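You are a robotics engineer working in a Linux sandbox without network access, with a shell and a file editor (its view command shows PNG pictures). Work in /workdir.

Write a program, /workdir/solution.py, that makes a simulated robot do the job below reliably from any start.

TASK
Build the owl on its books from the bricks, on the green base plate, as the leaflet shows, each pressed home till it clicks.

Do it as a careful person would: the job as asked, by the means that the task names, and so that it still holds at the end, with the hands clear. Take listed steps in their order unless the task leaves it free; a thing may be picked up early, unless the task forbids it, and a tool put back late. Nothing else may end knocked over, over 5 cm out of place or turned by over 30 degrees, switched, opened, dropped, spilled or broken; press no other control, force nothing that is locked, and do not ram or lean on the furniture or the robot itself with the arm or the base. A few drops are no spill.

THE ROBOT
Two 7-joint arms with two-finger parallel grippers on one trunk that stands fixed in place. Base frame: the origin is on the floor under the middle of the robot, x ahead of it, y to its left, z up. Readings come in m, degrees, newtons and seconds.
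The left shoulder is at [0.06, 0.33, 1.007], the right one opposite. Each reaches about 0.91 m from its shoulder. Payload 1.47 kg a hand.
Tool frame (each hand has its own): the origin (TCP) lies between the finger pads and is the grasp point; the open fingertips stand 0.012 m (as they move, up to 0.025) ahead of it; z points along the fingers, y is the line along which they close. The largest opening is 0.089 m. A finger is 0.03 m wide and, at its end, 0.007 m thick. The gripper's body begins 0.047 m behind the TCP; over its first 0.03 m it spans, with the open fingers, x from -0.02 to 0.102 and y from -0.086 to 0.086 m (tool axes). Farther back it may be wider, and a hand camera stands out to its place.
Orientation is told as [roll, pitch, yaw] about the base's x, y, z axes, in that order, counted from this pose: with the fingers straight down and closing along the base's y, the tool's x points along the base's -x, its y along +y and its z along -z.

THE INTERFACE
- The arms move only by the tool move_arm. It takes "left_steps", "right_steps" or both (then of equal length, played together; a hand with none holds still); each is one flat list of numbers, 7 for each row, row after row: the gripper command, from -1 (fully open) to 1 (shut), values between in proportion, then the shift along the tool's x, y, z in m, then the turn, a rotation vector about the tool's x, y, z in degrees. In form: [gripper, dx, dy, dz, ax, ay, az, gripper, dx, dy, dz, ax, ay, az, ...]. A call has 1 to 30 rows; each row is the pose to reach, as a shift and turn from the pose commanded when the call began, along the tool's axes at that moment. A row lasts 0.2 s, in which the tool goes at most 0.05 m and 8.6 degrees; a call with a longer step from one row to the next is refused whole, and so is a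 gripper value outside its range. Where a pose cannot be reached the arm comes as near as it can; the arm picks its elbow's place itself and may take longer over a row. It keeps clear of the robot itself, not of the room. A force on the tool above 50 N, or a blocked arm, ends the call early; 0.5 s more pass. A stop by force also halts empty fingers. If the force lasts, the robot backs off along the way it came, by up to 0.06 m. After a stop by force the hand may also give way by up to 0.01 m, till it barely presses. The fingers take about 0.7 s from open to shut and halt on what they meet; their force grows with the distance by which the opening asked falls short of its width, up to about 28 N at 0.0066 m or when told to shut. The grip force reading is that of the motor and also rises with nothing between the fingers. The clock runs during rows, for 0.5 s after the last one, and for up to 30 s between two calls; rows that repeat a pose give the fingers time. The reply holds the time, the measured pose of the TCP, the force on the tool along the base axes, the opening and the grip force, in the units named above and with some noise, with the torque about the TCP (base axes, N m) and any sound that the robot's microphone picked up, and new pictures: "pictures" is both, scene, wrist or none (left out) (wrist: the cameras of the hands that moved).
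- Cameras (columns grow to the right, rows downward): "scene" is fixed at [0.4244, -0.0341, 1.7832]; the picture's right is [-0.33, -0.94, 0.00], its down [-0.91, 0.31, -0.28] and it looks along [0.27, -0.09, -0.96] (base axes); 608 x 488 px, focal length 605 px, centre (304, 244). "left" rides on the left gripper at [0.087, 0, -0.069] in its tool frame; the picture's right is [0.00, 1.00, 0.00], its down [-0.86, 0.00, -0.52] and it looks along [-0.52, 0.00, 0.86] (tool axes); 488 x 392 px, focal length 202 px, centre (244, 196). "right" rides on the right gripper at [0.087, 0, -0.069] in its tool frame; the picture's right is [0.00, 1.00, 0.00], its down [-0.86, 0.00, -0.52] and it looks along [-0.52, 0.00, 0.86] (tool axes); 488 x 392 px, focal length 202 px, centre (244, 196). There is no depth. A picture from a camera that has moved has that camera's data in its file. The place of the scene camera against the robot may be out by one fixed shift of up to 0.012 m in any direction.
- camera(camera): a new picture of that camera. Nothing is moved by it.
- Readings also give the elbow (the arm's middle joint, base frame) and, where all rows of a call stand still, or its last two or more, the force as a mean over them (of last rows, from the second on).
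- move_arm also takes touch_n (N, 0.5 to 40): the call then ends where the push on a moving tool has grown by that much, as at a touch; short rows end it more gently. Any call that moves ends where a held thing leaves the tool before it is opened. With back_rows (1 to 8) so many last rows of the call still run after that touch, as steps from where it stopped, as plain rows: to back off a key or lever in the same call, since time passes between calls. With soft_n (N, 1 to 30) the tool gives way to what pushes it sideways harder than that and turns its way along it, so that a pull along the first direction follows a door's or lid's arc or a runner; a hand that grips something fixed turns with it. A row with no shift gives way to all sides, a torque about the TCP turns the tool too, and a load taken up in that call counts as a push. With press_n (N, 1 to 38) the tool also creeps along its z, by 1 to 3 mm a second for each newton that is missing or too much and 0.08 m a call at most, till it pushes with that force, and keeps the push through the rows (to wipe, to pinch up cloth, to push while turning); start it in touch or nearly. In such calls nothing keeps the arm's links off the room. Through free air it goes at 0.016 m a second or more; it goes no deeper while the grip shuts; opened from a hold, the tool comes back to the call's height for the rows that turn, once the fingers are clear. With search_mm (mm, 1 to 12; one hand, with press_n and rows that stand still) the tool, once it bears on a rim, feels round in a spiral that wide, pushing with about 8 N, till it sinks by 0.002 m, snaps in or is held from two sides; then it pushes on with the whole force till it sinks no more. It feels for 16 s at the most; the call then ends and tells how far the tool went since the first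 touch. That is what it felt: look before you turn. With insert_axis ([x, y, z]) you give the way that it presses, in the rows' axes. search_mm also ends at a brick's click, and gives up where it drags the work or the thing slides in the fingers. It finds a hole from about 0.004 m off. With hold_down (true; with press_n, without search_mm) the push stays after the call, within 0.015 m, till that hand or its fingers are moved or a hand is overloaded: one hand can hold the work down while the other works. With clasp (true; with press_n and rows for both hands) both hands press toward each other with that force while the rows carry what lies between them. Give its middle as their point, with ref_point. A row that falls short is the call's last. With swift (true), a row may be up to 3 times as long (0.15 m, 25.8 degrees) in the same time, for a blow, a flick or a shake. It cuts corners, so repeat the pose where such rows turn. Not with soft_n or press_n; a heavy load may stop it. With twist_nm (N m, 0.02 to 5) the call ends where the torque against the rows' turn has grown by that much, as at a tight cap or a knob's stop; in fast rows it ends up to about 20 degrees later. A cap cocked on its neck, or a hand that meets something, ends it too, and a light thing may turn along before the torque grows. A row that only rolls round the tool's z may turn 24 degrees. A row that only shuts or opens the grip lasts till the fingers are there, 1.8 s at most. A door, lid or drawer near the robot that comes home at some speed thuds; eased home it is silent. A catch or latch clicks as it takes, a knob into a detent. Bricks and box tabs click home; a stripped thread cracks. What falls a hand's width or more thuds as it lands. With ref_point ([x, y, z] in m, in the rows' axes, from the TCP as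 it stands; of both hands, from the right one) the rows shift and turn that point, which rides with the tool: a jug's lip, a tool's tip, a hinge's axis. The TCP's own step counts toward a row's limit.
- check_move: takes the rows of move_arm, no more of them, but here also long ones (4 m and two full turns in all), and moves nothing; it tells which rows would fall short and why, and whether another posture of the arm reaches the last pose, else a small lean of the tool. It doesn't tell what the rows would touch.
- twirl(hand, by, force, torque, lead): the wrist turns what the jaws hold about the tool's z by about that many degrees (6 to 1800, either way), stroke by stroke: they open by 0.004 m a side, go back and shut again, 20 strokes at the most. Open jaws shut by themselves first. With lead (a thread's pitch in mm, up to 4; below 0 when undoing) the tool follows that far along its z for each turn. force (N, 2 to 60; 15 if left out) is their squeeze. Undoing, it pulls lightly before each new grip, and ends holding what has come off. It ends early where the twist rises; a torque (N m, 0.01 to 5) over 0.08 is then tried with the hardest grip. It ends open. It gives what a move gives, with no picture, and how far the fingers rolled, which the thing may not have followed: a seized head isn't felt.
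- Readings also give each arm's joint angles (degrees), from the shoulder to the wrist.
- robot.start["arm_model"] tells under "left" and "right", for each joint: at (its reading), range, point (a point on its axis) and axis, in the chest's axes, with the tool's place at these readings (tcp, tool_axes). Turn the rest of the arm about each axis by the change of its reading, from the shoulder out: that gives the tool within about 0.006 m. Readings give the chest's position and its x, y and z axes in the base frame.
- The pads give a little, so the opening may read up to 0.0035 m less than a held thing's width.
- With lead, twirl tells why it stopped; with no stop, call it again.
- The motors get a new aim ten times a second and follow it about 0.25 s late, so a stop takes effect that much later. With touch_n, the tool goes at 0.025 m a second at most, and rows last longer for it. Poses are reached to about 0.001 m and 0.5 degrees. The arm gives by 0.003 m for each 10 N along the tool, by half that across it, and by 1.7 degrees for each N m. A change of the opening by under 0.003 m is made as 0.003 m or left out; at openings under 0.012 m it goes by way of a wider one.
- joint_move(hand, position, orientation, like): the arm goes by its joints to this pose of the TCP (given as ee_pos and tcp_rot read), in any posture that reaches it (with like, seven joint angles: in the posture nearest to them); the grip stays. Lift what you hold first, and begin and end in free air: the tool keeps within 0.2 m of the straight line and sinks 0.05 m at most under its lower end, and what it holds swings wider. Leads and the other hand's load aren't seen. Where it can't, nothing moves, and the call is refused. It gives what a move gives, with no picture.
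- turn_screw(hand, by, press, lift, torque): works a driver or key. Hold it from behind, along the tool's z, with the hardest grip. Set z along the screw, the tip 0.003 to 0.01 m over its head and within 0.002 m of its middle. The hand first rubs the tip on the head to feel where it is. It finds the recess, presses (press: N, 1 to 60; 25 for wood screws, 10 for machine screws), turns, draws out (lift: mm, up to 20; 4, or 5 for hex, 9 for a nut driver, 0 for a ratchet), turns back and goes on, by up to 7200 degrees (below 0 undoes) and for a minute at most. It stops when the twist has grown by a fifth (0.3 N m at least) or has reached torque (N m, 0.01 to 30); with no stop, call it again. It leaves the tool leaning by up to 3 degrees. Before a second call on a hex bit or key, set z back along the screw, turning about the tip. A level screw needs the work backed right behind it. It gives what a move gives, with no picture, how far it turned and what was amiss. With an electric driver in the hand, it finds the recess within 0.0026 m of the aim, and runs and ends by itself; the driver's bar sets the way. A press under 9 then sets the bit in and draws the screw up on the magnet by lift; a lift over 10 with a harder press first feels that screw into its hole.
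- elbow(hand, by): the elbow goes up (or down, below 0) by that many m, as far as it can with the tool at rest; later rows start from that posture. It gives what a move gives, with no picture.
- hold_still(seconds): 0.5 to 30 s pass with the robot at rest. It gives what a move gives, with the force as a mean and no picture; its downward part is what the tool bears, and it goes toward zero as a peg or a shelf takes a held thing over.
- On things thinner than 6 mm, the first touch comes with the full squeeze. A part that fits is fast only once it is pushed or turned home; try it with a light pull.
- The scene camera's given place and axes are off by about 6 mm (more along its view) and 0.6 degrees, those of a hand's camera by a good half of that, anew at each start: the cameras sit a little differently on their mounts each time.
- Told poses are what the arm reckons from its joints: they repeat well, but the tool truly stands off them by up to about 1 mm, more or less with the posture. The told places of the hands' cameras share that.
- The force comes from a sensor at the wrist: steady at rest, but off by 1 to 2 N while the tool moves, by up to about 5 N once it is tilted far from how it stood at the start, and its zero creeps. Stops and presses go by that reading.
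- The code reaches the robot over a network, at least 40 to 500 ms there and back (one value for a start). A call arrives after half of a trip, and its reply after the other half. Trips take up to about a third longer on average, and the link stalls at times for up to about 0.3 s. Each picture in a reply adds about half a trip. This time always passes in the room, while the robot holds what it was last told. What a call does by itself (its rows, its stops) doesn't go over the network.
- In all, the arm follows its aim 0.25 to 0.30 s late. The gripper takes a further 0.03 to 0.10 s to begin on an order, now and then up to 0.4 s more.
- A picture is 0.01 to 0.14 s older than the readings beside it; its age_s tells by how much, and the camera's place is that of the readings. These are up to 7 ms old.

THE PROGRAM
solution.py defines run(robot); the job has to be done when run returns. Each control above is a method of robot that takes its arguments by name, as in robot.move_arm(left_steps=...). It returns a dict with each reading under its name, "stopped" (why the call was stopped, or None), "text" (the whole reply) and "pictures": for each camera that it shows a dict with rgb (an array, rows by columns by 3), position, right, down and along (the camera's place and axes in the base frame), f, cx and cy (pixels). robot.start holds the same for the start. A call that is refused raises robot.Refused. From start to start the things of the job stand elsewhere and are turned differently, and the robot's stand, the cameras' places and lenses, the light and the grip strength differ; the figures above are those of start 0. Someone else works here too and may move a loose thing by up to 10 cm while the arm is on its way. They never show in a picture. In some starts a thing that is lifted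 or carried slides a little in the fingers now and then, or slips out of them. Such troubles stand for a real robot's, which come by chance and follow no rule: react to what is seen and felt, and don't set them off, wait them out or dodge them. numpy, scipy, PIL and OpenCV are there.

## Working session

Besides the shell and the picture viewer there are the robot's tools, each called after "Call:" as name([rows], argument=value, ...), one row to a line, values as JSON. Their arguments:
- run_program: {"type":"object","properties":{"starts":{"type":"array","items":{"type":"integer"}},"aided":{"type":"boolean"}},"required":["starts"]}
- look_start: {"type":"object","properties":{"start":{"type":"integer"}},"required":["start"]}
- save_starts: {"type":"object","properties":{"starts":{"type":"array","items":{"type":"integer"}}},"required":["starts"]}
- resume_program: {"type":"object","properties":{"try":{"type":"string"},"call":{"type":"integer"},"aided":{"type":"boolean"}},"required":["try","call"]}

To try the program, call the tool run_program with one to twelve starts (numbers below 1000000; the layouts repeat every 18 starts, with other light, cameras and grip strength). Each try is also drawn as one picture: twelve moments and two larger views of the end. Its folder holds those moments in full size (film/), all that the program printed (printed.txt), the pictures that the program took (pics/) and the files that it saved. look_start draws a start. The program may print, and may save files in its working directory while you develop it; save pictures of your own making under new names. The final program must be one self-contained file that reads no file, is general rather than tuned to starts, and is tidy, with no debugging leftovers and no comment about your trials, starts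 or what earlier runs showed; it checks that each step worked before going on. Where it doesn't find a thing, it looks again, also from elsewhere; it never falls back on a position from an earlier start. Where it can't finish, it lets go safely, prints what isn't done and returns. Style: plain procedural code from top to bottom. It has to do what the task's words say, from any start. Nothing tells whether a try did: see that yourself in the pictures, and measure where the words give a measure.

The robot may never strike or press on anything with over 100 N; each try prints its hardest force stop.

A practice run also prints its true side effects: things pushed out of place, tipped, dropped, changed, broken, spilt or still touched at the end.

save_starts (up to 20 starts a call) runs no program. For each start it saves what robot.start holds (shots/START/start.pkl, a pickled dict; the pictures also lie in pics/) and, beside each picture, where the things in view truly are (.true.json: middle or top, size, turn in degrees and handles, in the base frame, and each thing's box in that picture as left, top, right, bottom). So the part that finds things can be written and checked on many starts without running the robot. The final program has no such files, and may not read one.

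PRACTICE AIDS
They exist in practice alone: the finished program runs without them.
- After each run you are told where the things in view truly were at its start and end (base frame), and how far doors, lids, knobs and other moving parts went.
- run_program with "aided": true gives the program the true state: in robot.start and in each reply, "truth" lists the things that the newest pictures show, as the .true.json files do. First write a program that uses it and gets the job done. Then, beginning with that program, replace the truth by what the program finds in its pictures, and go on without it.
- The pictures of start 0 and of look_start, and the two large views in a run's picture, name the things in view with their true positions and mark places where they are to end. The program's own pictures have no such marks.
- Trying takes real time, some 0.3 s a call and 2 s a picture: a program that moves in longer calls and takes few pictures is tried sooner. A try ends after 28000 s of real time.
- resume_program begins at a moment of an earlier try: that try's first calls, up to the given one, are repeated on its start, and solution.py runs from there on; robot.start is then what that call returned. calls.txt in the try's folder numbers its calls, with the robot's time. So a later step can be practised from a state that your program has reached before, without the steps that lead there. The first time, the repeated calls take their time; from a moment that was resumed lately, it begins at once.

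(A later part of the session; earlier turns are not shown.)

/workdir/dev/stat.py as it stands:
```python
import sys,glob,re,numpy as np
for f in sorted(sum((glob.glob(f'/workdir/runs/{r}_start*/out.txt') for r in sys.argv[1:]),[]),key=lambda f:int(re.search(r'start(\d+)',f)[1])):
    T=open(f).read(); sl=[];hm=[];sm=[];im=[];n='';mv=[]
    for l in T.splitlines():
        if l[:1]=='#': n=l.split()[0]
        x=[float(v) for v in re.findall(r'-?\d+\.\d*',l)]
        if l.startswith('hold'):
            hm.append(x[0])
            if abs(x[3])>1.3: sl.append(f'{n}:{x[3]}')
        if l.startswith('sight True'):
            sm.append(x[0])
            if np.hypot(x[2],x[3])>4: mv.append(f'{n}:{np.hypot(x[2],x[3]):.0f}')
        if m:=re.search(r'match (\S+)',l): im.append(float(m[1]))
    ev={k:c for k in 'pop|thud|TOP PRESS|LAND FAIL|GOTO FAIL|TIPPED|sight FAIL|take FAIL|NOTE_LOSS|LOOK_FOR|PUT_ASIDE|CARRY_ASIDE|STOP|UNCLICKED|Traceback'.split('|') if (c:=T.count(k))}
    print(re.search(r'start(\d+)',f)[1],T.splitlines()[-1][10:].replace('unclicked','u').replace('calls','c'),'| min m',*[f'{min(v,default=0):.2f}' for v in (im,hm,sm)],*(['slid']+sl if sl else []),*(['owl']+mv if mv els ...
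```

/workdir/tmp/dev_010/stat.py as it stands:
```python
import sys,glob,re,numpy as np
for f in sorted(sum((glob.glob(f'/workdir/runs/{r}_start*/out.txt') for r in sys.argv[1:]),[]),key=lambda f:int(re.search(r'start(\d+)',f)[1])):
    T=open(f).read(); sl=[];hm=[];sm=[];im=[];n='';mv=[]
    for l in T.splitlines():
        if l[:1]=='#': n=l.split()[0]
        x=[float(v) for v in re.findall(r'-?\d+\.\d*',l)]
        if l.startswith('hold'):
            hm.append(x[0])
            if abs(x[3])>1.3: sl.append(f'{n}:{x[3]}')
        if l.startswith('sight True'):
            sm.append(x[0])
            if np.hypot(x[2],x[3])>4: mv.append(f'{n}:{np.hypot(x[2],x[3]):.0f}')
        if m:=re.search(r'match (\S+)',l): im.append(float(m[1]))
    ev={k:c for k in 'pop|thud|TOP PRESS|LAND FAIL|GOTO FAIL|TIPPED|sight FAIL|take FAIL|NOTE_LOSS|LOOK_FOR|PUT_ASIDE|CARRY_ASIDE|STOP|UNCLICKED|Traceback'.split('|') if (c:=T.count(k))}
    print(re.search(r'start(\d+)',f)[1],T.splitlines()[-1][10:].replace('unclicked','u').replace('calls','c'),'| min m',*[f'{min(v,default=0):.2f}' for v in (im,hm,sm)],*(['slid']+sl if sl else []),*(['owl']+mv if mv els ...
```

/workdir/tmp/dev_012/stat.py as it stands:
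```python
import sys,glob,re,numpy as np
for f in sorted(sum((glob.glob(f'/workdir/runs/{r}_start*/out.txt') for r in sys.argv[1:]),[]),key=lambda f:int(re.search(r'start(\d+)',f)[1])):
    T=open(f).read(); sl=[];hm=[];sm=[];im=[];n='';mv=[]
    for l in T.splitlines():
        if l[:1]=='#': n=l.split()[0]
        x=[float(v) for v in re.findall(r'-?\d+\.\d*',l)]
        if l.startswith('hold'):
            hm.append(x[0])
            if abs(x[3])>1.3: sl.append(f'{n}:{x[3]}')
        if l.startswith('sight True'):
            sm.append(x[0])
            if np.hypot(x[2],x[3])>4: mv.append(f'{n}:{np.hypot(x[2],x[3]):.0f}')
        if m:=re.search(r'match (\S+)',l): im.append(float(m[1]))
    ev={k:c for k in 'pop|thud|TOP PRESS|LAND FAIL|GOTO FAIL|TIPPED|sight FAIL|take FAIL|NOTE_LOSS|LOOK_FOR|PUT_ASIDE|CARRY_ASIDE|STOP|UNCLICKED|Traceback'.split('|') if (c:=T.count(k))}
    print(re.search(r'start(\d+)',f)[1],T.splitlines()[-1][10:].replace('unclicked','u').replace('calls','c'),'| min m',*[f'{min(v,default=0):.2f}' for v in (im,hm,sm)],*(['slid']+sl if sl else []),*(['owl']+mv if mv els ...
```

Call:
run_program(starts=[83,73,75,76,77,81,85,87], aided=true)

```text
start 83: the program ran to its end; ended at 1014 s after 345 calls; force stops 0; side effects: none; picture: runs/014_start83/film.png
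truly, at the start (base frame, m): green base plate middle [0.647, 0.056, 0.753], turned 158.0 degrees; blue two-by-three brick middle [0.711, -0.167, 0.759], turned -129.0 degrees; blue two-by-three brick middle [0.837, -0.187, 0.759], turned -172.0 degrees; red two-by-four brick middle [0.672, 0.468, 0.759], turned 107.0 degrees; orange one-by-three building plate middle [0.54, 0.321, 0.753], turned -40.0 degrees; brown two-by-two building plate middle [0.772, -0.141, 0.753], turned -10.0 degrees; orange one-by-three building plate middle [0.555, 0.376, 0.753], turned -167.0 degrees; brown two-by-four brick middle [0.741, -0.075, 0.759], turned -77.0 degrees; brown two-by-two brick middle [0.624, -0.149, 0.759], turned 104.0 degrees; white two-by-two brick middle [0.727, -0.26, 0.759], turned -99.0 degrees; brown two-by-two brick middle [0.814, -0.304, 0.759], turned -148.0 degrees; brown two-by-two sloped brick middle [0.736, 0.332, 0.759], turned 0.0 degrees; white two-by-two brick middle [0.675, -0.069, 0.759], turned -80.0 degrees; brown two-by-two sloped brick middle [0.607, 0.301, 0.759], turned -150.0 degrees; orange two-by-three building plate middle [0.664, 0.282, 0.753], turned 92.0 degrees; brown two-by-four building plate middle [0.63, 0.385, 0.753], turned -162.0 degrees
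truly, at the end (base frame, m): green base plate middle [0.61, 0.049, 0.753], turned 114.0 degrees; blue two-by-three brick middle [0.6, 0.071, 0.765], turned 114.0 degrees; blue two-by-three brick middle [0.62, 0.027, 0.765], turned -66.0 degrees; red two-by-four brick middle [0.61, 0.049, 0.785], turned 114.0 degrees; orange one-by-three building plate middle [0.54, 0.321, 0.753], turned -40.0 degrees; brown two-by-two building plate middle [0.641, -0.031, 0.753], turned 37.0 degrees; orange one-by-three building plate middle [0.555, 0.376, 0.753], turned -167.0 degrees; brown two-by-four brick middle [0.741, -0.075, 0.759], turned -77.0 degrees; brown two-by-two brick middle [0.624, -0.149, 0.759], turned 104.0 degrees; white two-by-two brick middle [0.727, -0.26, 0.759], turned -99.0 degrees; brown two-by-two brick middle [0.814, -0.304, 0.759], turned -148.0 degrees; brown two-by-two sloped brick middle [0.736, 0.332, 0.759], turned 0.0 degrees; white two-by-two brick middle [0.702, -0.175, 0.759], turned -126.0 degrees; brown two-by-two sloped brick middle [0.607, 0.301, 0.759], turned -150.0 degrees; orange two-by-three building plate middle [0.664, 0.282, 0.753], turned 92.0 degrees; brown two-by-four building plate middle [0.63, 0.385, 0.753], turned -162.0 degrees
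Not finished: the brown 2x2 plate couldn't be brought to its seat. Still to go on: brown 2x2 plate, orange 1x3 plate, orange 1x3 plate, brown 2x4 brick, white 2x2 brick, brown 2x2 brick, brown 2x2 brick, white 2x2 brick, brown slope, brown slope, orange 2x3 plate, brown 2x4 plate, yellow round brick, yellow round brick, brown 2x4 plate, brown round brick, brown round brick.

start 73: the program ran to its end; ended at 1898 s after 688 calls; force stops 0; side effects: none; picture: runs/014_start73/film.png
truly, at the start (base frame, m): green base plate middle [0.498, 0.032, 0.741], turned -89.0 degrees; blue two-by-three brick middle [0.432, -0.184, 0.748], turned 87.0 degrees; blue two-by-three brick middle [0.417, -0.378, 0.748], turned -17.0 degrees; red two-by-four brick middle [0.443, 0.399, 0.748], turned -91.0 degrees; orange one-by-three building plate middle [0.425, 0.231, 0.741], turned -121.0 degrees; brown two-by-two building plate middle [0.497, -0.206, 0.741], turned 93.0 degrees; orange one-by-three building plate middle [0.353, 0.276, 0.741], turned 89.0 degrees; brown two-by-four brick middle [0.531, -0.093, 0.748], turned 31.0 degrees; brown two-by-two brick middle [0.366, -0.175, 0.748], turned 92.0 degrees; white two-by-two brick middle [0.417, -0.267, 0.748], turned -90.0 degrees; brown two-by-two brick middle [0.481, -0.322, 0.748], turned -63.0 degrees; brown two-by-two sloped brick middle [0.5, 0.393, 0.748], turned -77.0 degrees; white two-by-two brick middle [0.444, -0.126, 0.748], turned 166.0 degrees; brown two-by-two sloped brick middle [0.483, 0.202, 0.748], turned -121.0 degrees; orange two-by-three building plate middle [0.38, 0.167, 0.741], turned 21.0 degrees; brown two-by-four building plate middle [0.438, 0.301, 0.741], turned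 -88.0 degrees
truly, at the end (base frame, m): green base plate middle [0.482, 0.037, 0.741], turned -89.0 degrees; blue two-by-three brick middle [0.481, 0.061, 0.754], turned 91.0 degrees; blue two-by-three brick middle [0.482, 0.013, 0.754], turned 91.0 degrees; red two-by-four brick middle [0.482, 0.037, 0.773], turned 91.0 degrees; orange one-by-three building plate middle [0.473, 0.061, 0.786], turned 1.0 degrees; orange one-by-three building plate middle [0.474, 0.013, 0.786], turned 1.0 degrees; brown two-by-four brick middle [0.482, 0.037, 0.799], turned 91.0 degrees; brown two-by-two brick middle [0.481, 0.069, 0.818], turned -179.0 degrees; white two-by-two brick middle [0.482, 0.037, 0.837], turned 91.0 degrees; brown two-by-two brick middle [0.483, 0.005, 0.818], turned 1.0 degrees; brown two-by-two sloped brick middle [0.483, 0.005, 0.837], turned -89.0 degrees; white two-by-two brick middle [0.482, 0.037, 0.818], turned 91.0 degrees; brown two-by-two sloped brick middle [0.481, 0.069, 0.837], turned 91.0 degrees; orange two-by-three building plate middle [0.474, 0.037, 0.85], turned 1.0 degrees; brown two-by-four building plate middle [0.482, 0.037, 0.857], turned -89.0 degrees; yellow round brick middle [0.482, 0.021, 0.869], turned 1.0 degrees
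The owl is built.

start 75: the program ran to its end; ended at 1595 s after 690 calls; force stops 0; side effects: none; picture: runs/014_start75/film.png
truly, at the start (base frame, m): green base plate middle [0.571, 0.02, 0.75], turned -13.0 degrees; blue two-by-three brick middle [0.615, -0.161, 0.756], turned 72.0 degrees; blue two-by-three brick middle [0.745, -0.297, 0.756], turned 42.0 degrees; red two-by-four brick middle [0.577, 0.317, 0.756], turned 28.0 degrees; orange one-by-three building plate middle [0.424, 0.178, 0.75], turned 37.0 degrees; brown two-by-two building plate middle [0.668, -0.235, 0.75], turned 107.0 degrees; orange one-by-three building plate middle [0.375, 0.375, 0.75], turned -165.0 degrees; brown two-by-four brick middle [0.682, -0.131, 0.756], turned -170.0 degrees; brown two-by-two brick middle [0.559, -0.261, 0.756], turned -2.0 degrees; white two-by-two brick middle [0.668, -0.349, 0.756], turned 44.0 degrees; brown two-by-two brick middle [0.622, -0.398, 0.756], turned 21.0 degrees; brown two-by-two sloped brick middle [0.467, 0.268, 0.756], turned 65.0 degrees; white two-by-two brick middle [0.723, -0.228, 0.756], turned -108.0 degrees; brown two-by-two sloped brick middle [0.514, 0.446, 0.751], turned -164.0 degrees; orange two-by-three building plate middle [0.609, 0.167, 0.75], turned 155.0 degrees; brown two-by-four building plate middle [0.499, 0.157, 0.75], turned 89.0 degrees
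truly, at the end (base frame, m): green base plate middle [0.554, 0.017, 0.75], turned -13.0 degrees; blue two-by-three brick middle [0.531, 0.023, 0.762], turned -13.0 degrees; blue two-by-three brick middle [0.577, 0.012, 0.762], turned -13.0 degrees; red two-by-four brick middle [0.554, 0.017, 0.782], turned -13.0 degrees; orange one-by-three building plate middle [0.529, 0.015, 0.795], turned 77.0 degrees; brown two-by-two building plate middle [0.554, 0.017, 0.794], turned 77.0 degrees; orange one-by-three building plate middle [0.576, 0.004, 0.795], turned -103.0 degrees; brown two-by-four brick middle [0.554, 0.017, 0.807], turned 167.0 degrees; brown two-by-two brick middle [0.523, 0.025, 0.826], turned -13.0 degrees; brown two-by-two sloped brick middle [0.523, 0.025, 0.846], turned 167.0 degrees; white two-by-two brick middle [0.554, 0.017, 0.827], turned -103.0 degrees; brown two-by-two sloped brick middle [0.585, 0.01, 0.846], turned -13.0 degrees; orange two-by-three building plate middle [0.552, 0.01, 0.859], turned 77.0 degrees; brown two-by-four building plate middle [0.554, 0.017, 0.865], turned 167.0 degrees; brown two-by-four building plate middle [0.554, 0.017, 0.891], turned -13.0 degrees; brown round brick middle [0.529, 0.015, 0.903], turned -135.0 degrees
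The owl is built.

start 76: the program ran to its end; ended at 1214 s after 401 calls; force stops 0; side effects: none; picture: runs/014_start76/film.png
truly, at the start (base frame, m): green base plate middle [0.681, 0.03, 0.758], turned -116.0 degrees; blue two-by-three brick middle [0.715, -0.215, 0.764], turned 51.0 degrees; blue two-by-three brick middle [0.83, -0.254, 0.764], turned 170.0 degrees; red two-by-four brick middle [0.559, 0.371, 0.764], turned -77.0 degrees; orange one-by-three building plate middle [0.537, 0.122, 0.758], turned -152.0 degrees; brown two-by-two building plate middle [0.822, -0.156, 0.758], turned 149.0 degrees; orange one-by-three building plate middle [0.517, 0.334, 0.758], turned 117.0 degrees; brown two-by-four brick middle [0.777, -0.081, 0.764], turned -144.0 degrees; brown two-by-two brick middle [0.627, -0.204, 0.764], turned 106.0 degrees; white two-by-two brick middle [0.706, -0.285, 0.764], turned 93.0 degrees; brown two-by-two brick middle [0.683, -0.347, 0.764], turned -102.0 degrees; brown two-by-two sloped brick middle [0.499, 0.222, 0.764], turned -78.0 degrees; white two-by-two brick middle [0.692, -0.132, 0.764], turned 124.0 degrees; brown two-by-two sloped brick middle [0.608, 0.189, 0.764], turned -15.0 degrees; orange two-by-three building plate middle [0.683, 0.249, 0.758], turned -96.0 degrees; brown two-by-four building plate middle [0.578, 0.275, 0.758], turned -74.0 degrees
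truly, at the end (base frame, m): green base plate middle [0.625, -0.01, 0.758], turned -102.0 degrees; blue two-by-three brick middle [0.63, 0.014, 0.771], turned 78.0 degrees; blue two-by-three brick middle [0.619, -0.033, 0.771], turned -102.0 degrees; red two-by-four brick middle [0.625, -0.01, 0.79], turned 78.0 degrees; orange one-by-three building plate middle [0.622, 0.016, 0.803], turned 168.0 degrees; brown two-by-two building plate middle [0.625, -0.01, 0.803], turned -102.0 degrees; orange one-by-three building plate middle [0.612, -0.031, 0.803], turned 168.0 degrees; brown two-by-four brick middle [0.678, -0.063, 0.764], turned -102.0 degrees; brown two-by-two brick middle [0.627, -0.204, 0.764], turned 106.0 degrees; white two-by-two brick middle [0.706, -0.285, 0.764], turned 93.0 degrees; brown two-by-two brick middle [0.683, -0.347, 0.764], turned -102.0 degrees; brown two-by-two sloped brick middle [0.499, 0.222, 0.764], turned -78.0 degrees; white two-by-two brick middle [0.717, -0.188, 0.764], turned -118.0 degrees; brown two-by-two sloped brick middle [0.61, 0.188, 0.764], turned -16.0 degrees; orange two-by-three building plate middle [0.683, 0.249, 0.758], turned -96.0 degrees; brown two-by-four building plate middle [0.578, 0.276, 0.758], turned -74.0 degrees
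Not finished: the brown 2x4 brick couldn't be brought to its seat. Still to go on: brown 2x4 brick, white 2x2 brick, brown 2x2 brick, brown 2x2 brick, white 2x2 brick, brown slope, brown slope, orange 2x3 plate, brown 2x4 plate, yellow round brick, yellow round brick, brown 2x4 plate, brown round brick, brown round brick.

start 77: the program ran to its end; ended at 1160 s after 397 calls; force stops 0; side effects: none; picture: runs/014_start77/film.png
truly, at the start (base frame, m): green base plate middle [0.548, 0.079, 0.745], turned 35.0 degrees; blue two-by-three brick middle [0.471, -0.145, 0.751], turned 75.0 degrees; blue two-by-three brick middle [0.384, -0.169, 0.751], turned -56.0 degrees; red two-by-four brick middle [0.641, 0.417, 0.751], turned 79.0 degrees; orange one-by-three building plate middle [0.707, 0.309, 0.745], turned 129.0 degrees; brown two-by-two building plate middle [0.585, -0.197, 0.745], turned 9.0 degrees; orange one-by-three building plate middle [0.521, 0.403, 0.745], turned -105.0 degrees; brown two-by-four brick middle [0.55, -0.082, 0.751], turned -101.0 degrees; brown two-by-two brick middle [0.4, -0.057, 0.751], turned 63.0 degrees; white two-by-two brick middle [0.438, -0.227, 0.751], turned -89.0 degrees; brown two-by-two brick middle [0.372, -0.288, 0.751], turned -166.0 degrees; brown two-by-two sloped brick middle [0.705, 0.43, 0.751], turned -26.0 degrees; white two-by-two brick middle [0.487, -0.071, 0.751], turned -104.0 degrees; brown two-by-two sloped brick middle [0.593, 0.216, 0.751], turned -32.0 degrees; orange two-by-three building plate middle [0.647, 0.175, 0.745], turned 149.0 degrees; brown two-by-four building plate middle [0.49, 0.32, 0.745], turned 65.0 degrees
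truly, at the end (base frame, m): green base plate middle [0.541, 0.086, 0.745], turned 36.0 degrees; blue two-by-three brick middle [0.561, 0.1, 0.758], turned 36.0 degrees; blue two-by-three brick middle [0.522, 0.072, 0.758], turned 36.0 degrees; red two-by-four brick middle [0.541, 0.086, 0.777], turned 36.0 degrees; orange one-by-three building plate middle [0.556, 0.107, 0.79], turned 126.0 degrees; orange one-by-three building plate middle [0.517, 0.079, 0.789], turned -54.0 degrees; brown two-by-four brick middle [0.541, 0.086, 0.802], turned -144.0 degrees; brown two-by-two brick middle [0.401, -0.057, 0.751], turned 63.0 degrees; white two-by-two brick middle [0.438, -0.227, 0.751], turned -89.0 degrees; brown two-by-two brick middle [0.372, -0.288, 0.751], turned -166.0 degrees; brown two-by-two sloped brick middle [0.705, 0.43, 0.751], turned -26.0 degrees; white two-by-two brick middle [0.486, -0.008, 0.751], turned 59.0 degrees; brown two-by-two sloped brick middle [0.593, 0.216, 0.751], turned -32.0 degrees; orange two-by-three building plate middle [0.647, 0.175, 0.745], turned 149.0 degrees; brown two-by-four building plate middle [0.49, 0.32, 0.745], turned 65.0 degrees; yellow round brick middle [0.515, -0.309, 0.751], turned 158.0 degrees
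Not finished: the white 2x2 brick couldn't be brought to its seat. Still to go on: white 2x2 brick, brown 2x2 brick, brown 2x2 brick, white 2x2 brick, brown slope, brown slope, orange 2x3 plate, brown 2x4 plate, yellow round brick, yellow round brick, brown 2x4 plate, brown round brick, brown round brick.

start 81: the program ran to its end; ended at 1336 s after 476 calls; force stops 0; side effects: owl on the floor; picture: runs/014_start81/film.png
truly, at the start (base frame, m): green base plate middle [0.604, 0.032, 0.744], turned 159.0 degrees; blue two-by-three brick middle [0.672, -0.179, 0.751], turned -54.0 degrees; blue two-by-three brick middle [0.694, -0.356, 0.751], turned 11.0 degrees; red two-by-four brick middle [0.626, 0.437, 0.751], turned 9.0 degrees; orange one-by-three building plate middle [0.702, 0.394, 0.744], turned -87.0 degrees; brown two-by-two building plate middle [0.747, -0.166, 0.744], turned -99.0 degrees; orange one-by-three building plate middle [0.523, 0.375, 0.744], turned 126.0 degrees; brown two-by-four brick middle [0.74, -0.096, 0.751], turned 118.0 degrees; brown two-by-two brick middle [0.583, -0.176, 0.751], turned 98.0 degrees; white two-by-two brick middle [0.77, -0.286, 0.751], turned -53.0 degrees; brown two-by-two brick middle [0.609, -0.366, 0.751], turned -155.0 degrees; brown two-by-two sloped brick middle [0.687, 0.271, 0.751], turned 151.0 degrees; white two-by-two brick middle [0.642, -0.102, 0.751], turned -86.0 degrees; brown two-by-two sloped brick middle [0.578, 0.288, 0.751], turned -114.0 degrees; orange two-by-three building plate middle [0.723, 0.17, 0.744], turned -72.0 degrees; brown two-by-four building plate middle [0.548, 0.193, 0.744], turned 167.0 degrees
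truly, at the end (base frame, m): green base plate middle [0.6, 0.034, 0.744], turned 159.0 degrees; blue two-by-three brick middle [0.577, 0.043, 0.757], turned -21.0 degrees; blue two-by-three brick middle [0.622, 0.025, 0.757], turned -21.0 degrees; red two-by-four brick middle [0.6, 0.034, 0.776], turned -21.0 degrees; orange one-by-three building plate middle [0.619, 0.018, 0.789], turned -111.0 degrees; orange one-by-three building plate middle [0.574, 0.035, 0.789], turned -111.0 degrees; brown two-by-four brick middle [0.6, 0.034, 0.802], turned 159.0 degrees; white two-by-two brick middle [0.77, -0.286, 0.751], turned -53.0 degrees; brown two-by-two brick middle [0.57, 0.045, 0.821], turned -111.0 degrees; brown two-by-two sloped brick middle [0.687, 0.271, 0.751], turned 151.0 degrees; white two-by-two brick middle [0.6, 0.034, 0.821], turned -111.0 degrees; brown two-by-two sloped brick middle [0.578, 0.288, 0.751], turned -114.0 degrees; orange two-by-three building plate middle [0.723, 0.17, 0.744], turned -72.0 degrees; brown two-by-four building plate middle [0.549, 0.193, 0.744], turned 167.0 degrees; yellow round brick middle [0.568, -0.317, 0.751], turned -75.0 degrees; yellow round brick middle [0.583, -0.11, 0.751], turned -140.0 degrees
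Not finished: no brown 2x2 brick was found. Still to go on: brown 2x2 brick, white 2x2 brick, brown slope, brown slope, orange 2x3 plate, brown 2x4 plate, yellow round brick, yellow round brick, brown 2x4 plate, brown round brick, brown round brick.

start 85: the program ran to its end; ended at 1741 s after 672 calls; force stops 0; side effects: none; picture: runs/014_start85/film.png
truly, at the start (base frame, m): green base plate middle [0.564, -0.001, 0.74], turned -97.0 degrees; blue two-by-three brick middle [0.563, -0.23, 0.747], turned 95.0 degrees; blue two-by-three brick middle [0.517, -0.411, 0.747], turned 17.0 degrees; red two-by-four brick middle [0.499, 0.35, 0.747], turned -84.0 degrees; orange one-by-three building plate middle [0.435, 0.219, 0.74], turned -82.0 degrees; brown two-by-two building plate middle [0.688, -0.22, 0.74], turned 64.0 degrees; orange one-by-three building plate middle [0.43, 0.305, 0.74], turned -85.0 degrees; brown two-by-four brick middle [0.618, -0.146, 0.747], turned 162.0 degrees; brown two-by-two brick middle [0.496, -0.229, 0.747], turned 99.0 degrees; white two-by-two brick middle [0.483, -0.282, 0.747], turned -16.0 degrees; brown two-by-two brick middle [0.55, -0.303, 0.747], turned 134.0 degrees; brown two-by-two sloped brick middle [0.561, 0.374, 0.747], turned -80.0 degrees; white two-by-two brick middle [0.554, -0.154, 0.747], turned -85.0 degrees; brown two-by-two sloped brick middle [0.502, 0.155, 0.747], turned 108.0 degrees; orange two-by-three building plate middle [0.632, 0.168, 0.74], turned 133.0 degrees; brown two-by-four building plate middle [0.507, 0.253, 0.74], turned -81.0 degrees
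truly, at the end (base frame, m): green base plate middle [0.55, 0.007, 0.74], turned -99.0 degrees; blue two-by-three brick middle [0.554, 0.031, 0.753], turned 81.0 degrees; blue two-by-three brick middle [0.546, -0.016, 0.753], turned 81.0 degrees; red two-by-four brick middle [0.55, 0.007, 0.772], turned -99.0 degrees; orange one-by-three building plate middle [0.546, 0.032, 0.785], turned -9.0 degrees; orange one-by-three building plate middle [0.538, -0.015, 0.785], turned 171.0 degrees; brown two-by-four brick middle [0.55, 0.007, 0.798], turned -99.0 degrees; brown two-by-two brick middle [0.555, 0.039, 0.817], turned 80.0 degrees; white two-by-two brick middle [0.55, 0.007, 0.836], turned 81.0 degrees; brown two-by-two brick middle [0.544, -0.024, 0.817], turned -99.0 degrees; brown two-by-two sloped brick middle [0.545, -0.024, 0.836], turned -99.0 degrees; white two-by-two brick middle [0.55, 0.007, 0.817], turned -9.0 degrees; brown two-by-two sloped brick middle [0.555, 0.039, 0.836], turned 80.0 degrees; orange two-by-three building plate middle [0.542, 0.009, 0.849], turned -9.0 degrees; brown two-by-four building plate middle [0.55, 0.007, 0.856], turned -99.0 degrees; yellow round brick middle [0.547, -0.009, 0.868], turned -9.0 degrees
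The owl is built.

start 87: the program ran to its end; ended at 1698 s after 676 calls; force stops 0; side effects: none; picture: runs/014_start87/film.png
truly, at the start (base frame, m): green base plate middle [0.512, 0.062, 0.758], turned -48.0 degrees; blue two-by-three brick middle [0.528, -0.229, 0.764], turned 93.0 degrees; blue two-by-three brick middle [0.538, -0.299, 0.764], turned 69.0 degrees; red two-by-four brick middle [0.479, 0.352, 0.764], turned -85.0 degrees; orange one-by-three building plate middle [0.394, 0.234, 0.758], turned 104.0 degrees; brown two-by-two building plate middle [0.468, -0.21, 0.758], turned -66.0 degrees; orange one-by-three building plate middle [0.4, 0.33, 0.758], turned -37.0 degrees; brown two-by-four brick middle [0.586, -0.167, 0.764], turned -83.0 degrees; brown two-by-two brick middle [0.638, -0.185, 0.764], turned -20.0 degrees; white two-by-two brick middle [0.684, -0.275, 0.764], turned 18.0 degrees; brown two-by-two brick middle [0.482, -0.428, 0.764], turned -130.0 degrees; brown two-by-two sloped brick middle [0.571, 0.355, 0.764], turned 137.0 degrees; white two-by-two brick middle [0.521, -0.153, 0.764], turned -86.0 degrees; brown two-by-two sloped brick middle [0.618, 0.21, 0.764], turned -98.0 degrees; orange two-by-three building plate middle [0.558, 0.203, 0.758], turned 98.0 degrees; brown two-by-four building plate middle [0.487, 0.224, 0.758], turned -17.0 degrees
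truly, at the end (base frame, m): green base plate middle [0.502, 0.063, 0.758], turned -47.0 degrees; blue two-by-three brick middle [0.486, 0.081, 0.77], turned 133.0 degrees; blue two-by-three brick middle [0.518, 0.045, 0.77], turned -47.0 degrees; red two-by-four brick middle [0.502, 0.063, 0.79], turned -47.0 degrees; orange one-by-three building plate middle [0.48, 0.075, 0.802], turned 43.0 degrees; brown two-by-two building plate middle [0.502, 0.063, 0.802], turned -47.0 degrees; orange one-by-three building plate middle [0.512, 0.04, 0.802], turned 43.0 degrees; brown two-by-four brick middle [0.502, 0.063, 0.815], turned -47.0 degrees; brown two-by-two brick middle [0.48, 0.087, 0.834], turned 133.0 degrees; white two-by-two brick middle [0.502, 0.063, 0.854], turned -47.0 degrees; brown two-by-two brick middle [0.524, 0.039, 0.834], turned 133.0 degrees; brown two-by-two sloped brick middle [0.524, 0.039, 0.854], turned -47.0 degrees; white two-by-two brick middle [0.502, 0.063, 0.835], turned -137.0 degrees; brown two-by-two sloped brick middle [0.48, 0.087, 0.854], turned 133.0 degrees; orange two-by-three building plate middle [0.496, 0.057, 0.867], turned 43.0 degrees; brown two-by-four building plate middle [0.502, 0.063, 0.873], turned -47.0 degrees
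The owl is built.
```

```bash
cd /workdir && ls runs | tail -20 && wc -l dev/*.py && python dev/stat.py 014
```

```text
012_start38
012_start42
012_start44
012_start47
012_start48
012_start50
012_start55
012_start57
012_start61
012_start64
012_start70
013_start48
014_start73
014_start75
014_start76
014_start77
014_start81
014_start83
014_start85
014_start87
     5 dev/build_exp.py
    55 dev/collect.py
    59 dev/exp1.py
    77 dev/exp2.py
    87 dev/hook.py
    40 dev/lib0.py
    12 dev/mont.py
   225 dev/p1_model.py
   195 dev/p2_fit.py
   200 dev/p3_arm.py
    80 dev/p4_see.py
   339 dev/p5_find.py
   269 dev/p6_plan.py
   535 dev/p7_act.py
     9 dev/resume.py
    15 dev/stat.py
    14 dev/sub.py
    32 dev/util.py
  2248 total
73 20 u 0 c 688 t 2769 | min m 0.32 0.21 0.20 | thud:4 GOTO FAIL:8 NOTE_LOSS:7 LOOK_FOR:9 PUT_ASIDE:7 CARRY_ASIDE:12
75 20 u 0 c 690 t 2289 | min m 0.29 0.08 0.28 | pop:1 thud:1 TOP PRESS:1 GOTO FAIL:10 take FAIL:1 NOTE_LOSS:10 LOOK_FOR:10 PUT_ASIDE:7 CARRY_ASIDE:15 STOP:3
76 6 u 0 c 400 t 1610 | min m 0.26 0.24 0.33 | GOTO FAIL:4 NOTE_LOSS:4 LOOK_FOR:5 PUT_ASIDE:4 CARRY_ASIDE:13 STOP:1
77 7 u 0 c 397 t 1464 | min m 0.43 0.29 0.34 | GOTO FAIL:3 NOTE_LOSS:3 LOOK_FOR:15 PUT_ASIDE:3 CARRY_ASIDE:4
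81 9 u 0 c 476 t 1749 | min m 0.36 0.22 0.32 slid #6:2.1 | thud:2 GOTO FAIL:5 TIPPED:1 NOTE_LOSS:5 LOOK_FOR:6 PUT_ASIDE:6 CARRY_ASIDE:10
83 3 u 0 c 345 t 1142 | min m 0.41 0.31 0.35 | GOTO FAIL:3 take FAIL:12 NOTE_LOSS:3 LOOK_FOR:3 PUT_ASIDE:3 CARRY_ASIDE:7
85 20 u 0 c 671 t 2519 | min m 0.31 0.25 0.31 slid #2:4.4 | thud:1 GOTO FAIL:8 NOTE_LOSS:7 LOOK_FOR:7 PUT_ASIDE:8 CARRY_ASIDE:13
87 20 u 0 c 675 t 2489 | min m 0.40 0.17 0.25 | pop:3 TOP PRESS:1 GOTO FAIL:7 NOTE_LOSS:7 LOOK_FOR:7 PUT_ASIDE:7 CARRY_ASIDE:13
```

```bash
cd /workdir && cat dev/hook.py && cat dev/show.sh && cat dev/build.sh
```

```text
# ======== dev hook
import pickle, time, traceback, functools
np.set_printoptions(suppress=True,precision=2,linewidth=200)
_F=[None]; _LOG=[]; _J=[None]; _T0=time.time(); _N=[0]
def _six(P): return np.r_[P[:3,3]*1e3,turn_of(P)].round(1)
def say(*a): print(*[round(float(x),3) if isinstance(x,(float,np.floating)) else ' '.join(str(x).split()) for x in a],file=_F[0],flush=True)
def _state(job): return {k:v for k,v in vars(job).items() if k not in('robot','readings')}
class _Robot:
    def __init__(s,r): s.r=r; s.start=r.start; s.Refused=r.Refused
    def __getattr__(s,n):
        def f(**k):
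            r=getattr(s.r,n)(**k); _N[0]+=1
            if r.get('heard') : say('    heard',r['heard'],*(['in']+[f.name for f in traceback.extract_stack()[-7:-1] if f.name not in('w','play','follow','glide')][-2:] if r['heard']!='click' or n=='camera' else []))
            if n=='camera':
                job=_J[0]; h=k['camera']; pic=dict(r['pictures'][h])
                _LOG.append(pickle.loads(pickle.dumps(dict(tag=f"{traceback.extract_stack()[-3].name} b{len(job.built)}",call=_N[0],hand=h,pic=pic,truth=r.get('truth'),job=_state(job),read={a:b for a,b in job.readings.items() if a not in('pictures','truth','text')})))); say('  pic',len(_LOG)-1,'call',_N[0])
            else:
                if n=='joint_move': say('  jm')
                if r.get('stopped') and not k.get('touch_n'): say('    STOP',r['stopped'][:150])
            return r
        return f
def _wrap(name,before=None,after=None):
    g=globals()
    if name not in g: return
    f=g[name]
    @functools.wraps(f)
    def w(job,*a,**k):
        _J[0]=job; m=before and before(job,*a); r=f(job,*a,**k)
        if after: after(m,r,job,*a)
        return r
    g[name]=w
def _pl(p):
    if not p: return None
    t=p['poses'][0]@inverse(p['hold'])
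    return f"{p['hand']} lean {lean_of(t):.0f} tw {twist(p['hand'],t):.0f} w {p['width']*1e3:.0f} gap {p['gap']*1e3:.0f} cost {p['cost']:.1f}/{p['total']:.1f} seats {p.get('seats')} {'rel %.0f'%p['lean'] if 'lean' in p else ''} at {t[:2,3].round(3).tolist()}"
_wrap('find_workplace')
_wrap('feel_tray',None,lambda m,r,job:say('floor',job.tray[2,3]*1e3,job.height_error['left']*1e3))
_wrap('land',None,lambda m,r,job,*a:r or say('  LAND FAIL'))
_wrap('survey',None,lambda m,r,job:say('survey base',_six(job.base),'tray',_six(job.tray),len(job.loose),'odd',{k:n for k in KINDS if (n:=sum(p['kind']==k for p in job.loose)-sum(q==k for q,_ in leaflet_seats()))}))
def _snap(job,kind,seat):
    say(f'#{len(job.built)}',kind,'UNCLICKED '*job.unclicked+'call',_N[0],'t',round(time.time()-_T0)); _S[_N[0]]=pickle.dumps(_state(job))
_S={}
_wrap('add_part',_snap)
_wrap('inspect',None,lambda m,r,job,part,pl:say('  inspect',part['kind'],r[0] and f"moved {distance(r[0],part)*1e3:.1f} up {r[0]['pose'][2,2]:.2f} z {(r[0]['pose']-job.tray)[2,3]*1e3:.0f} share {r[0]['share']:.2f} match {r[0]['match']:.2f}",_pl(r[1])) )
_wrap('take_hold',None,lambda m,r,job,kind,p:say('  take',r if r else 'FAIL',job.readings[p['hand']+'_width']*1e3,_six(p['hold']@inverse(p['poses'][0])@tool_pose(job,p['hand']))[:3],job.readings[p['hand']+'_ft_force'][2]))
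_wrap('check_hold',lambda job,v,k,p:p['hold'],lambda m,r,job,v,k,p:say('  hold' if r else '  TIPPED',_G['m'],((p['hold']-m)[:3,3]*1e3).round(1),turn_of(p['hold']@inverse(m)).round(1)))
_G={}
_wrap('green_overlap',None,lambda m,r,job,v:_G.update(ov=r))
_f=fit
def fit(*a,**k): r=_f(*a,**k); _G['m']=r[1]; return r
_wrap('sight_seat',lambda job,*a:job.base,lambda m,r,job,v,k,s,p,*a:say('  sight',r if r else 'FAIL',_G['m'],_G.get('ov'),_six(inverse(m@s)@job.base@s)))
_wrap('search_base',None,lambda m,r,job,v,*a:say('  search_base',r if r else 'FAIL',_G.get('m'),_G.get('ov'),_six(job.base)))
_wrap('press_in',lambda job,h,t,*a:_G.update(t=t))
_wrap('press_from_above',lambda job,k,s:(say('  TOP PRESS' if job.unclicked else 'top',k,job.unclicked),_G.update(t=shift(z=KINDS[k][4]+STUD_HEIGHT+tip_length(0))@job.base@s)))
def _rel(job,h): return ((tool_pose(job,h)-_G['t'])[:3,3]@tool_axes(heading_of(tool_pose(job,h)))*[1e3,1e3,-1e3]).round(1)
_wrap('push',lambda job,h,*a:_rel(job,h),lambda m,r,job,h,F,poses,*a:not _G.get('ease') and say('    push',F,m if F in(3,4) else '',_rel(job,h) if F<=4 else _rel(job,h)[2],round(job.readings[h+'_ft_force'][2])))
_wrap('ease_off',lambda *a:_G.update(ease=1),lambda *a:_G.update(ease=0))
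_wrap('plan_wing_press',None,lambda m,r,job,p:(say('  WING',job.unclicked,_pl(r)),r and _G.update(t=p@inverse(r['hold']))))
_wrap('let_go',lambda job,p:abs(lean_of(tool_pose(job,p['hand'])))>41 and say('  RELEASE',_six(inverse(p['poses'][1]@inverse(p['hold']))@tool_pose(job,p['hand'])),job.readings[p['hand']+'_joint angles']))
_wrap('go_to',None,lambda m,r,job,h,t,*a:r or say('  GOTO FAIL',h,_six(inverse(t)@tool_pose(job,h)),job.readings[h+'_joint angles'],round(twist(h,t)),stretch(h,t)))
for _n in('look_for','note_loss','draw_base','move_aside','carry_aside','put_aside','find_base_again'): _wrap(_n,lambda job,*a,_n=_n:say(' ',_n.upper(),len(a[0]) if _n=='move_aside' else ''))
DROPS=7
_D={'done':set()}
_travel,_follow=travel,follow
def travel(job,hand,target,load=()):
    global follow
    if 'rng' not in _D:
        _D['rng']=np.random.default_rng(int(abs(job.robot.start['left_ee_pos'][0])*1e4)+DROPS); _D['at']=set(_D['rng'].choice(20,DROPS,replace=False).tolist())
    n=len(job.built)
    if len(load) and n in _D['at']-_D['done'] and apart(target,job.base)<0.1:
        _D['done'].add(n)
        def follow(job,hand,poses,**k):
            m=max(3,int(len(poses)*_D['rng'].uniform(0.3,1.0))); _follow(job,hand,poses[:m-1])
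            job.opening[hand]=job.readings[hand+'_width']+0.008; play(job,hand,(poses[m-1:m+3]+poses[-1:]*3)[:4] if m+3>=len(poses) else poses[m-1:m+3]); say('  DROP',_six(inverse(job.base)@tool_pose(job,hand))[:3]); set_opening(job,hand,0.0); return 'left'
        try: return _travel(job,hand,target,load)
        finally: follow=_follow
    return _travel(job,hand,target,load)
_run=run
#RESUME
def run(robot):
    _F[0]=open('out.txt','w')
    try: _run(_Robot(robot))
    except Exception: say(traceback.format_exc()); print('CRASH',traceback.format_exc()[-400:])
    finally:
        say('END built',len(_J[0].built),'unclicked',_J[0].unclicked,'calls',_N[0],'t',round(time.time()-_T0)); pickle.dump(_LOG,open('log.pkl','wb')); pickle.dump(_S,open('states.pkl','wb'))
#!/bin/bash
# compact log: dev/show.sh RUN_startS [from-part [to-part]]
f=/workdir/runs/$1/out.txt
( [ -n "$2" ] && sed -n "/^#$2 /,/^#${3:-99} /p" $f || cat $f ) | sed 's/^ *//; s/True //; s/heard click/CLICK/; s/ share.*match/ m/; s/inspect [a-z]* [a-z0-9]* [a-z]* *moved/insp/; s/ up 1.00 z -\?0//; s/ gap 6//; s/ lean 0//; s/seats at/at/; s/ call [0-9]*$//' | awk '/^#|^END|^survey|^Trace/{printf "\n"} {printf "%s | ", $0}'; echo
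#!/bin/bash
# dev/build.sh [final]
cd /workdir; cat dev/p[0-9]_*.py > solution.py; [ "$1" = final ] || cat dev/hook.py >> solution.py; python -c "import solution" && python -m pyflakes solution.py 2>/dev/null | head
```

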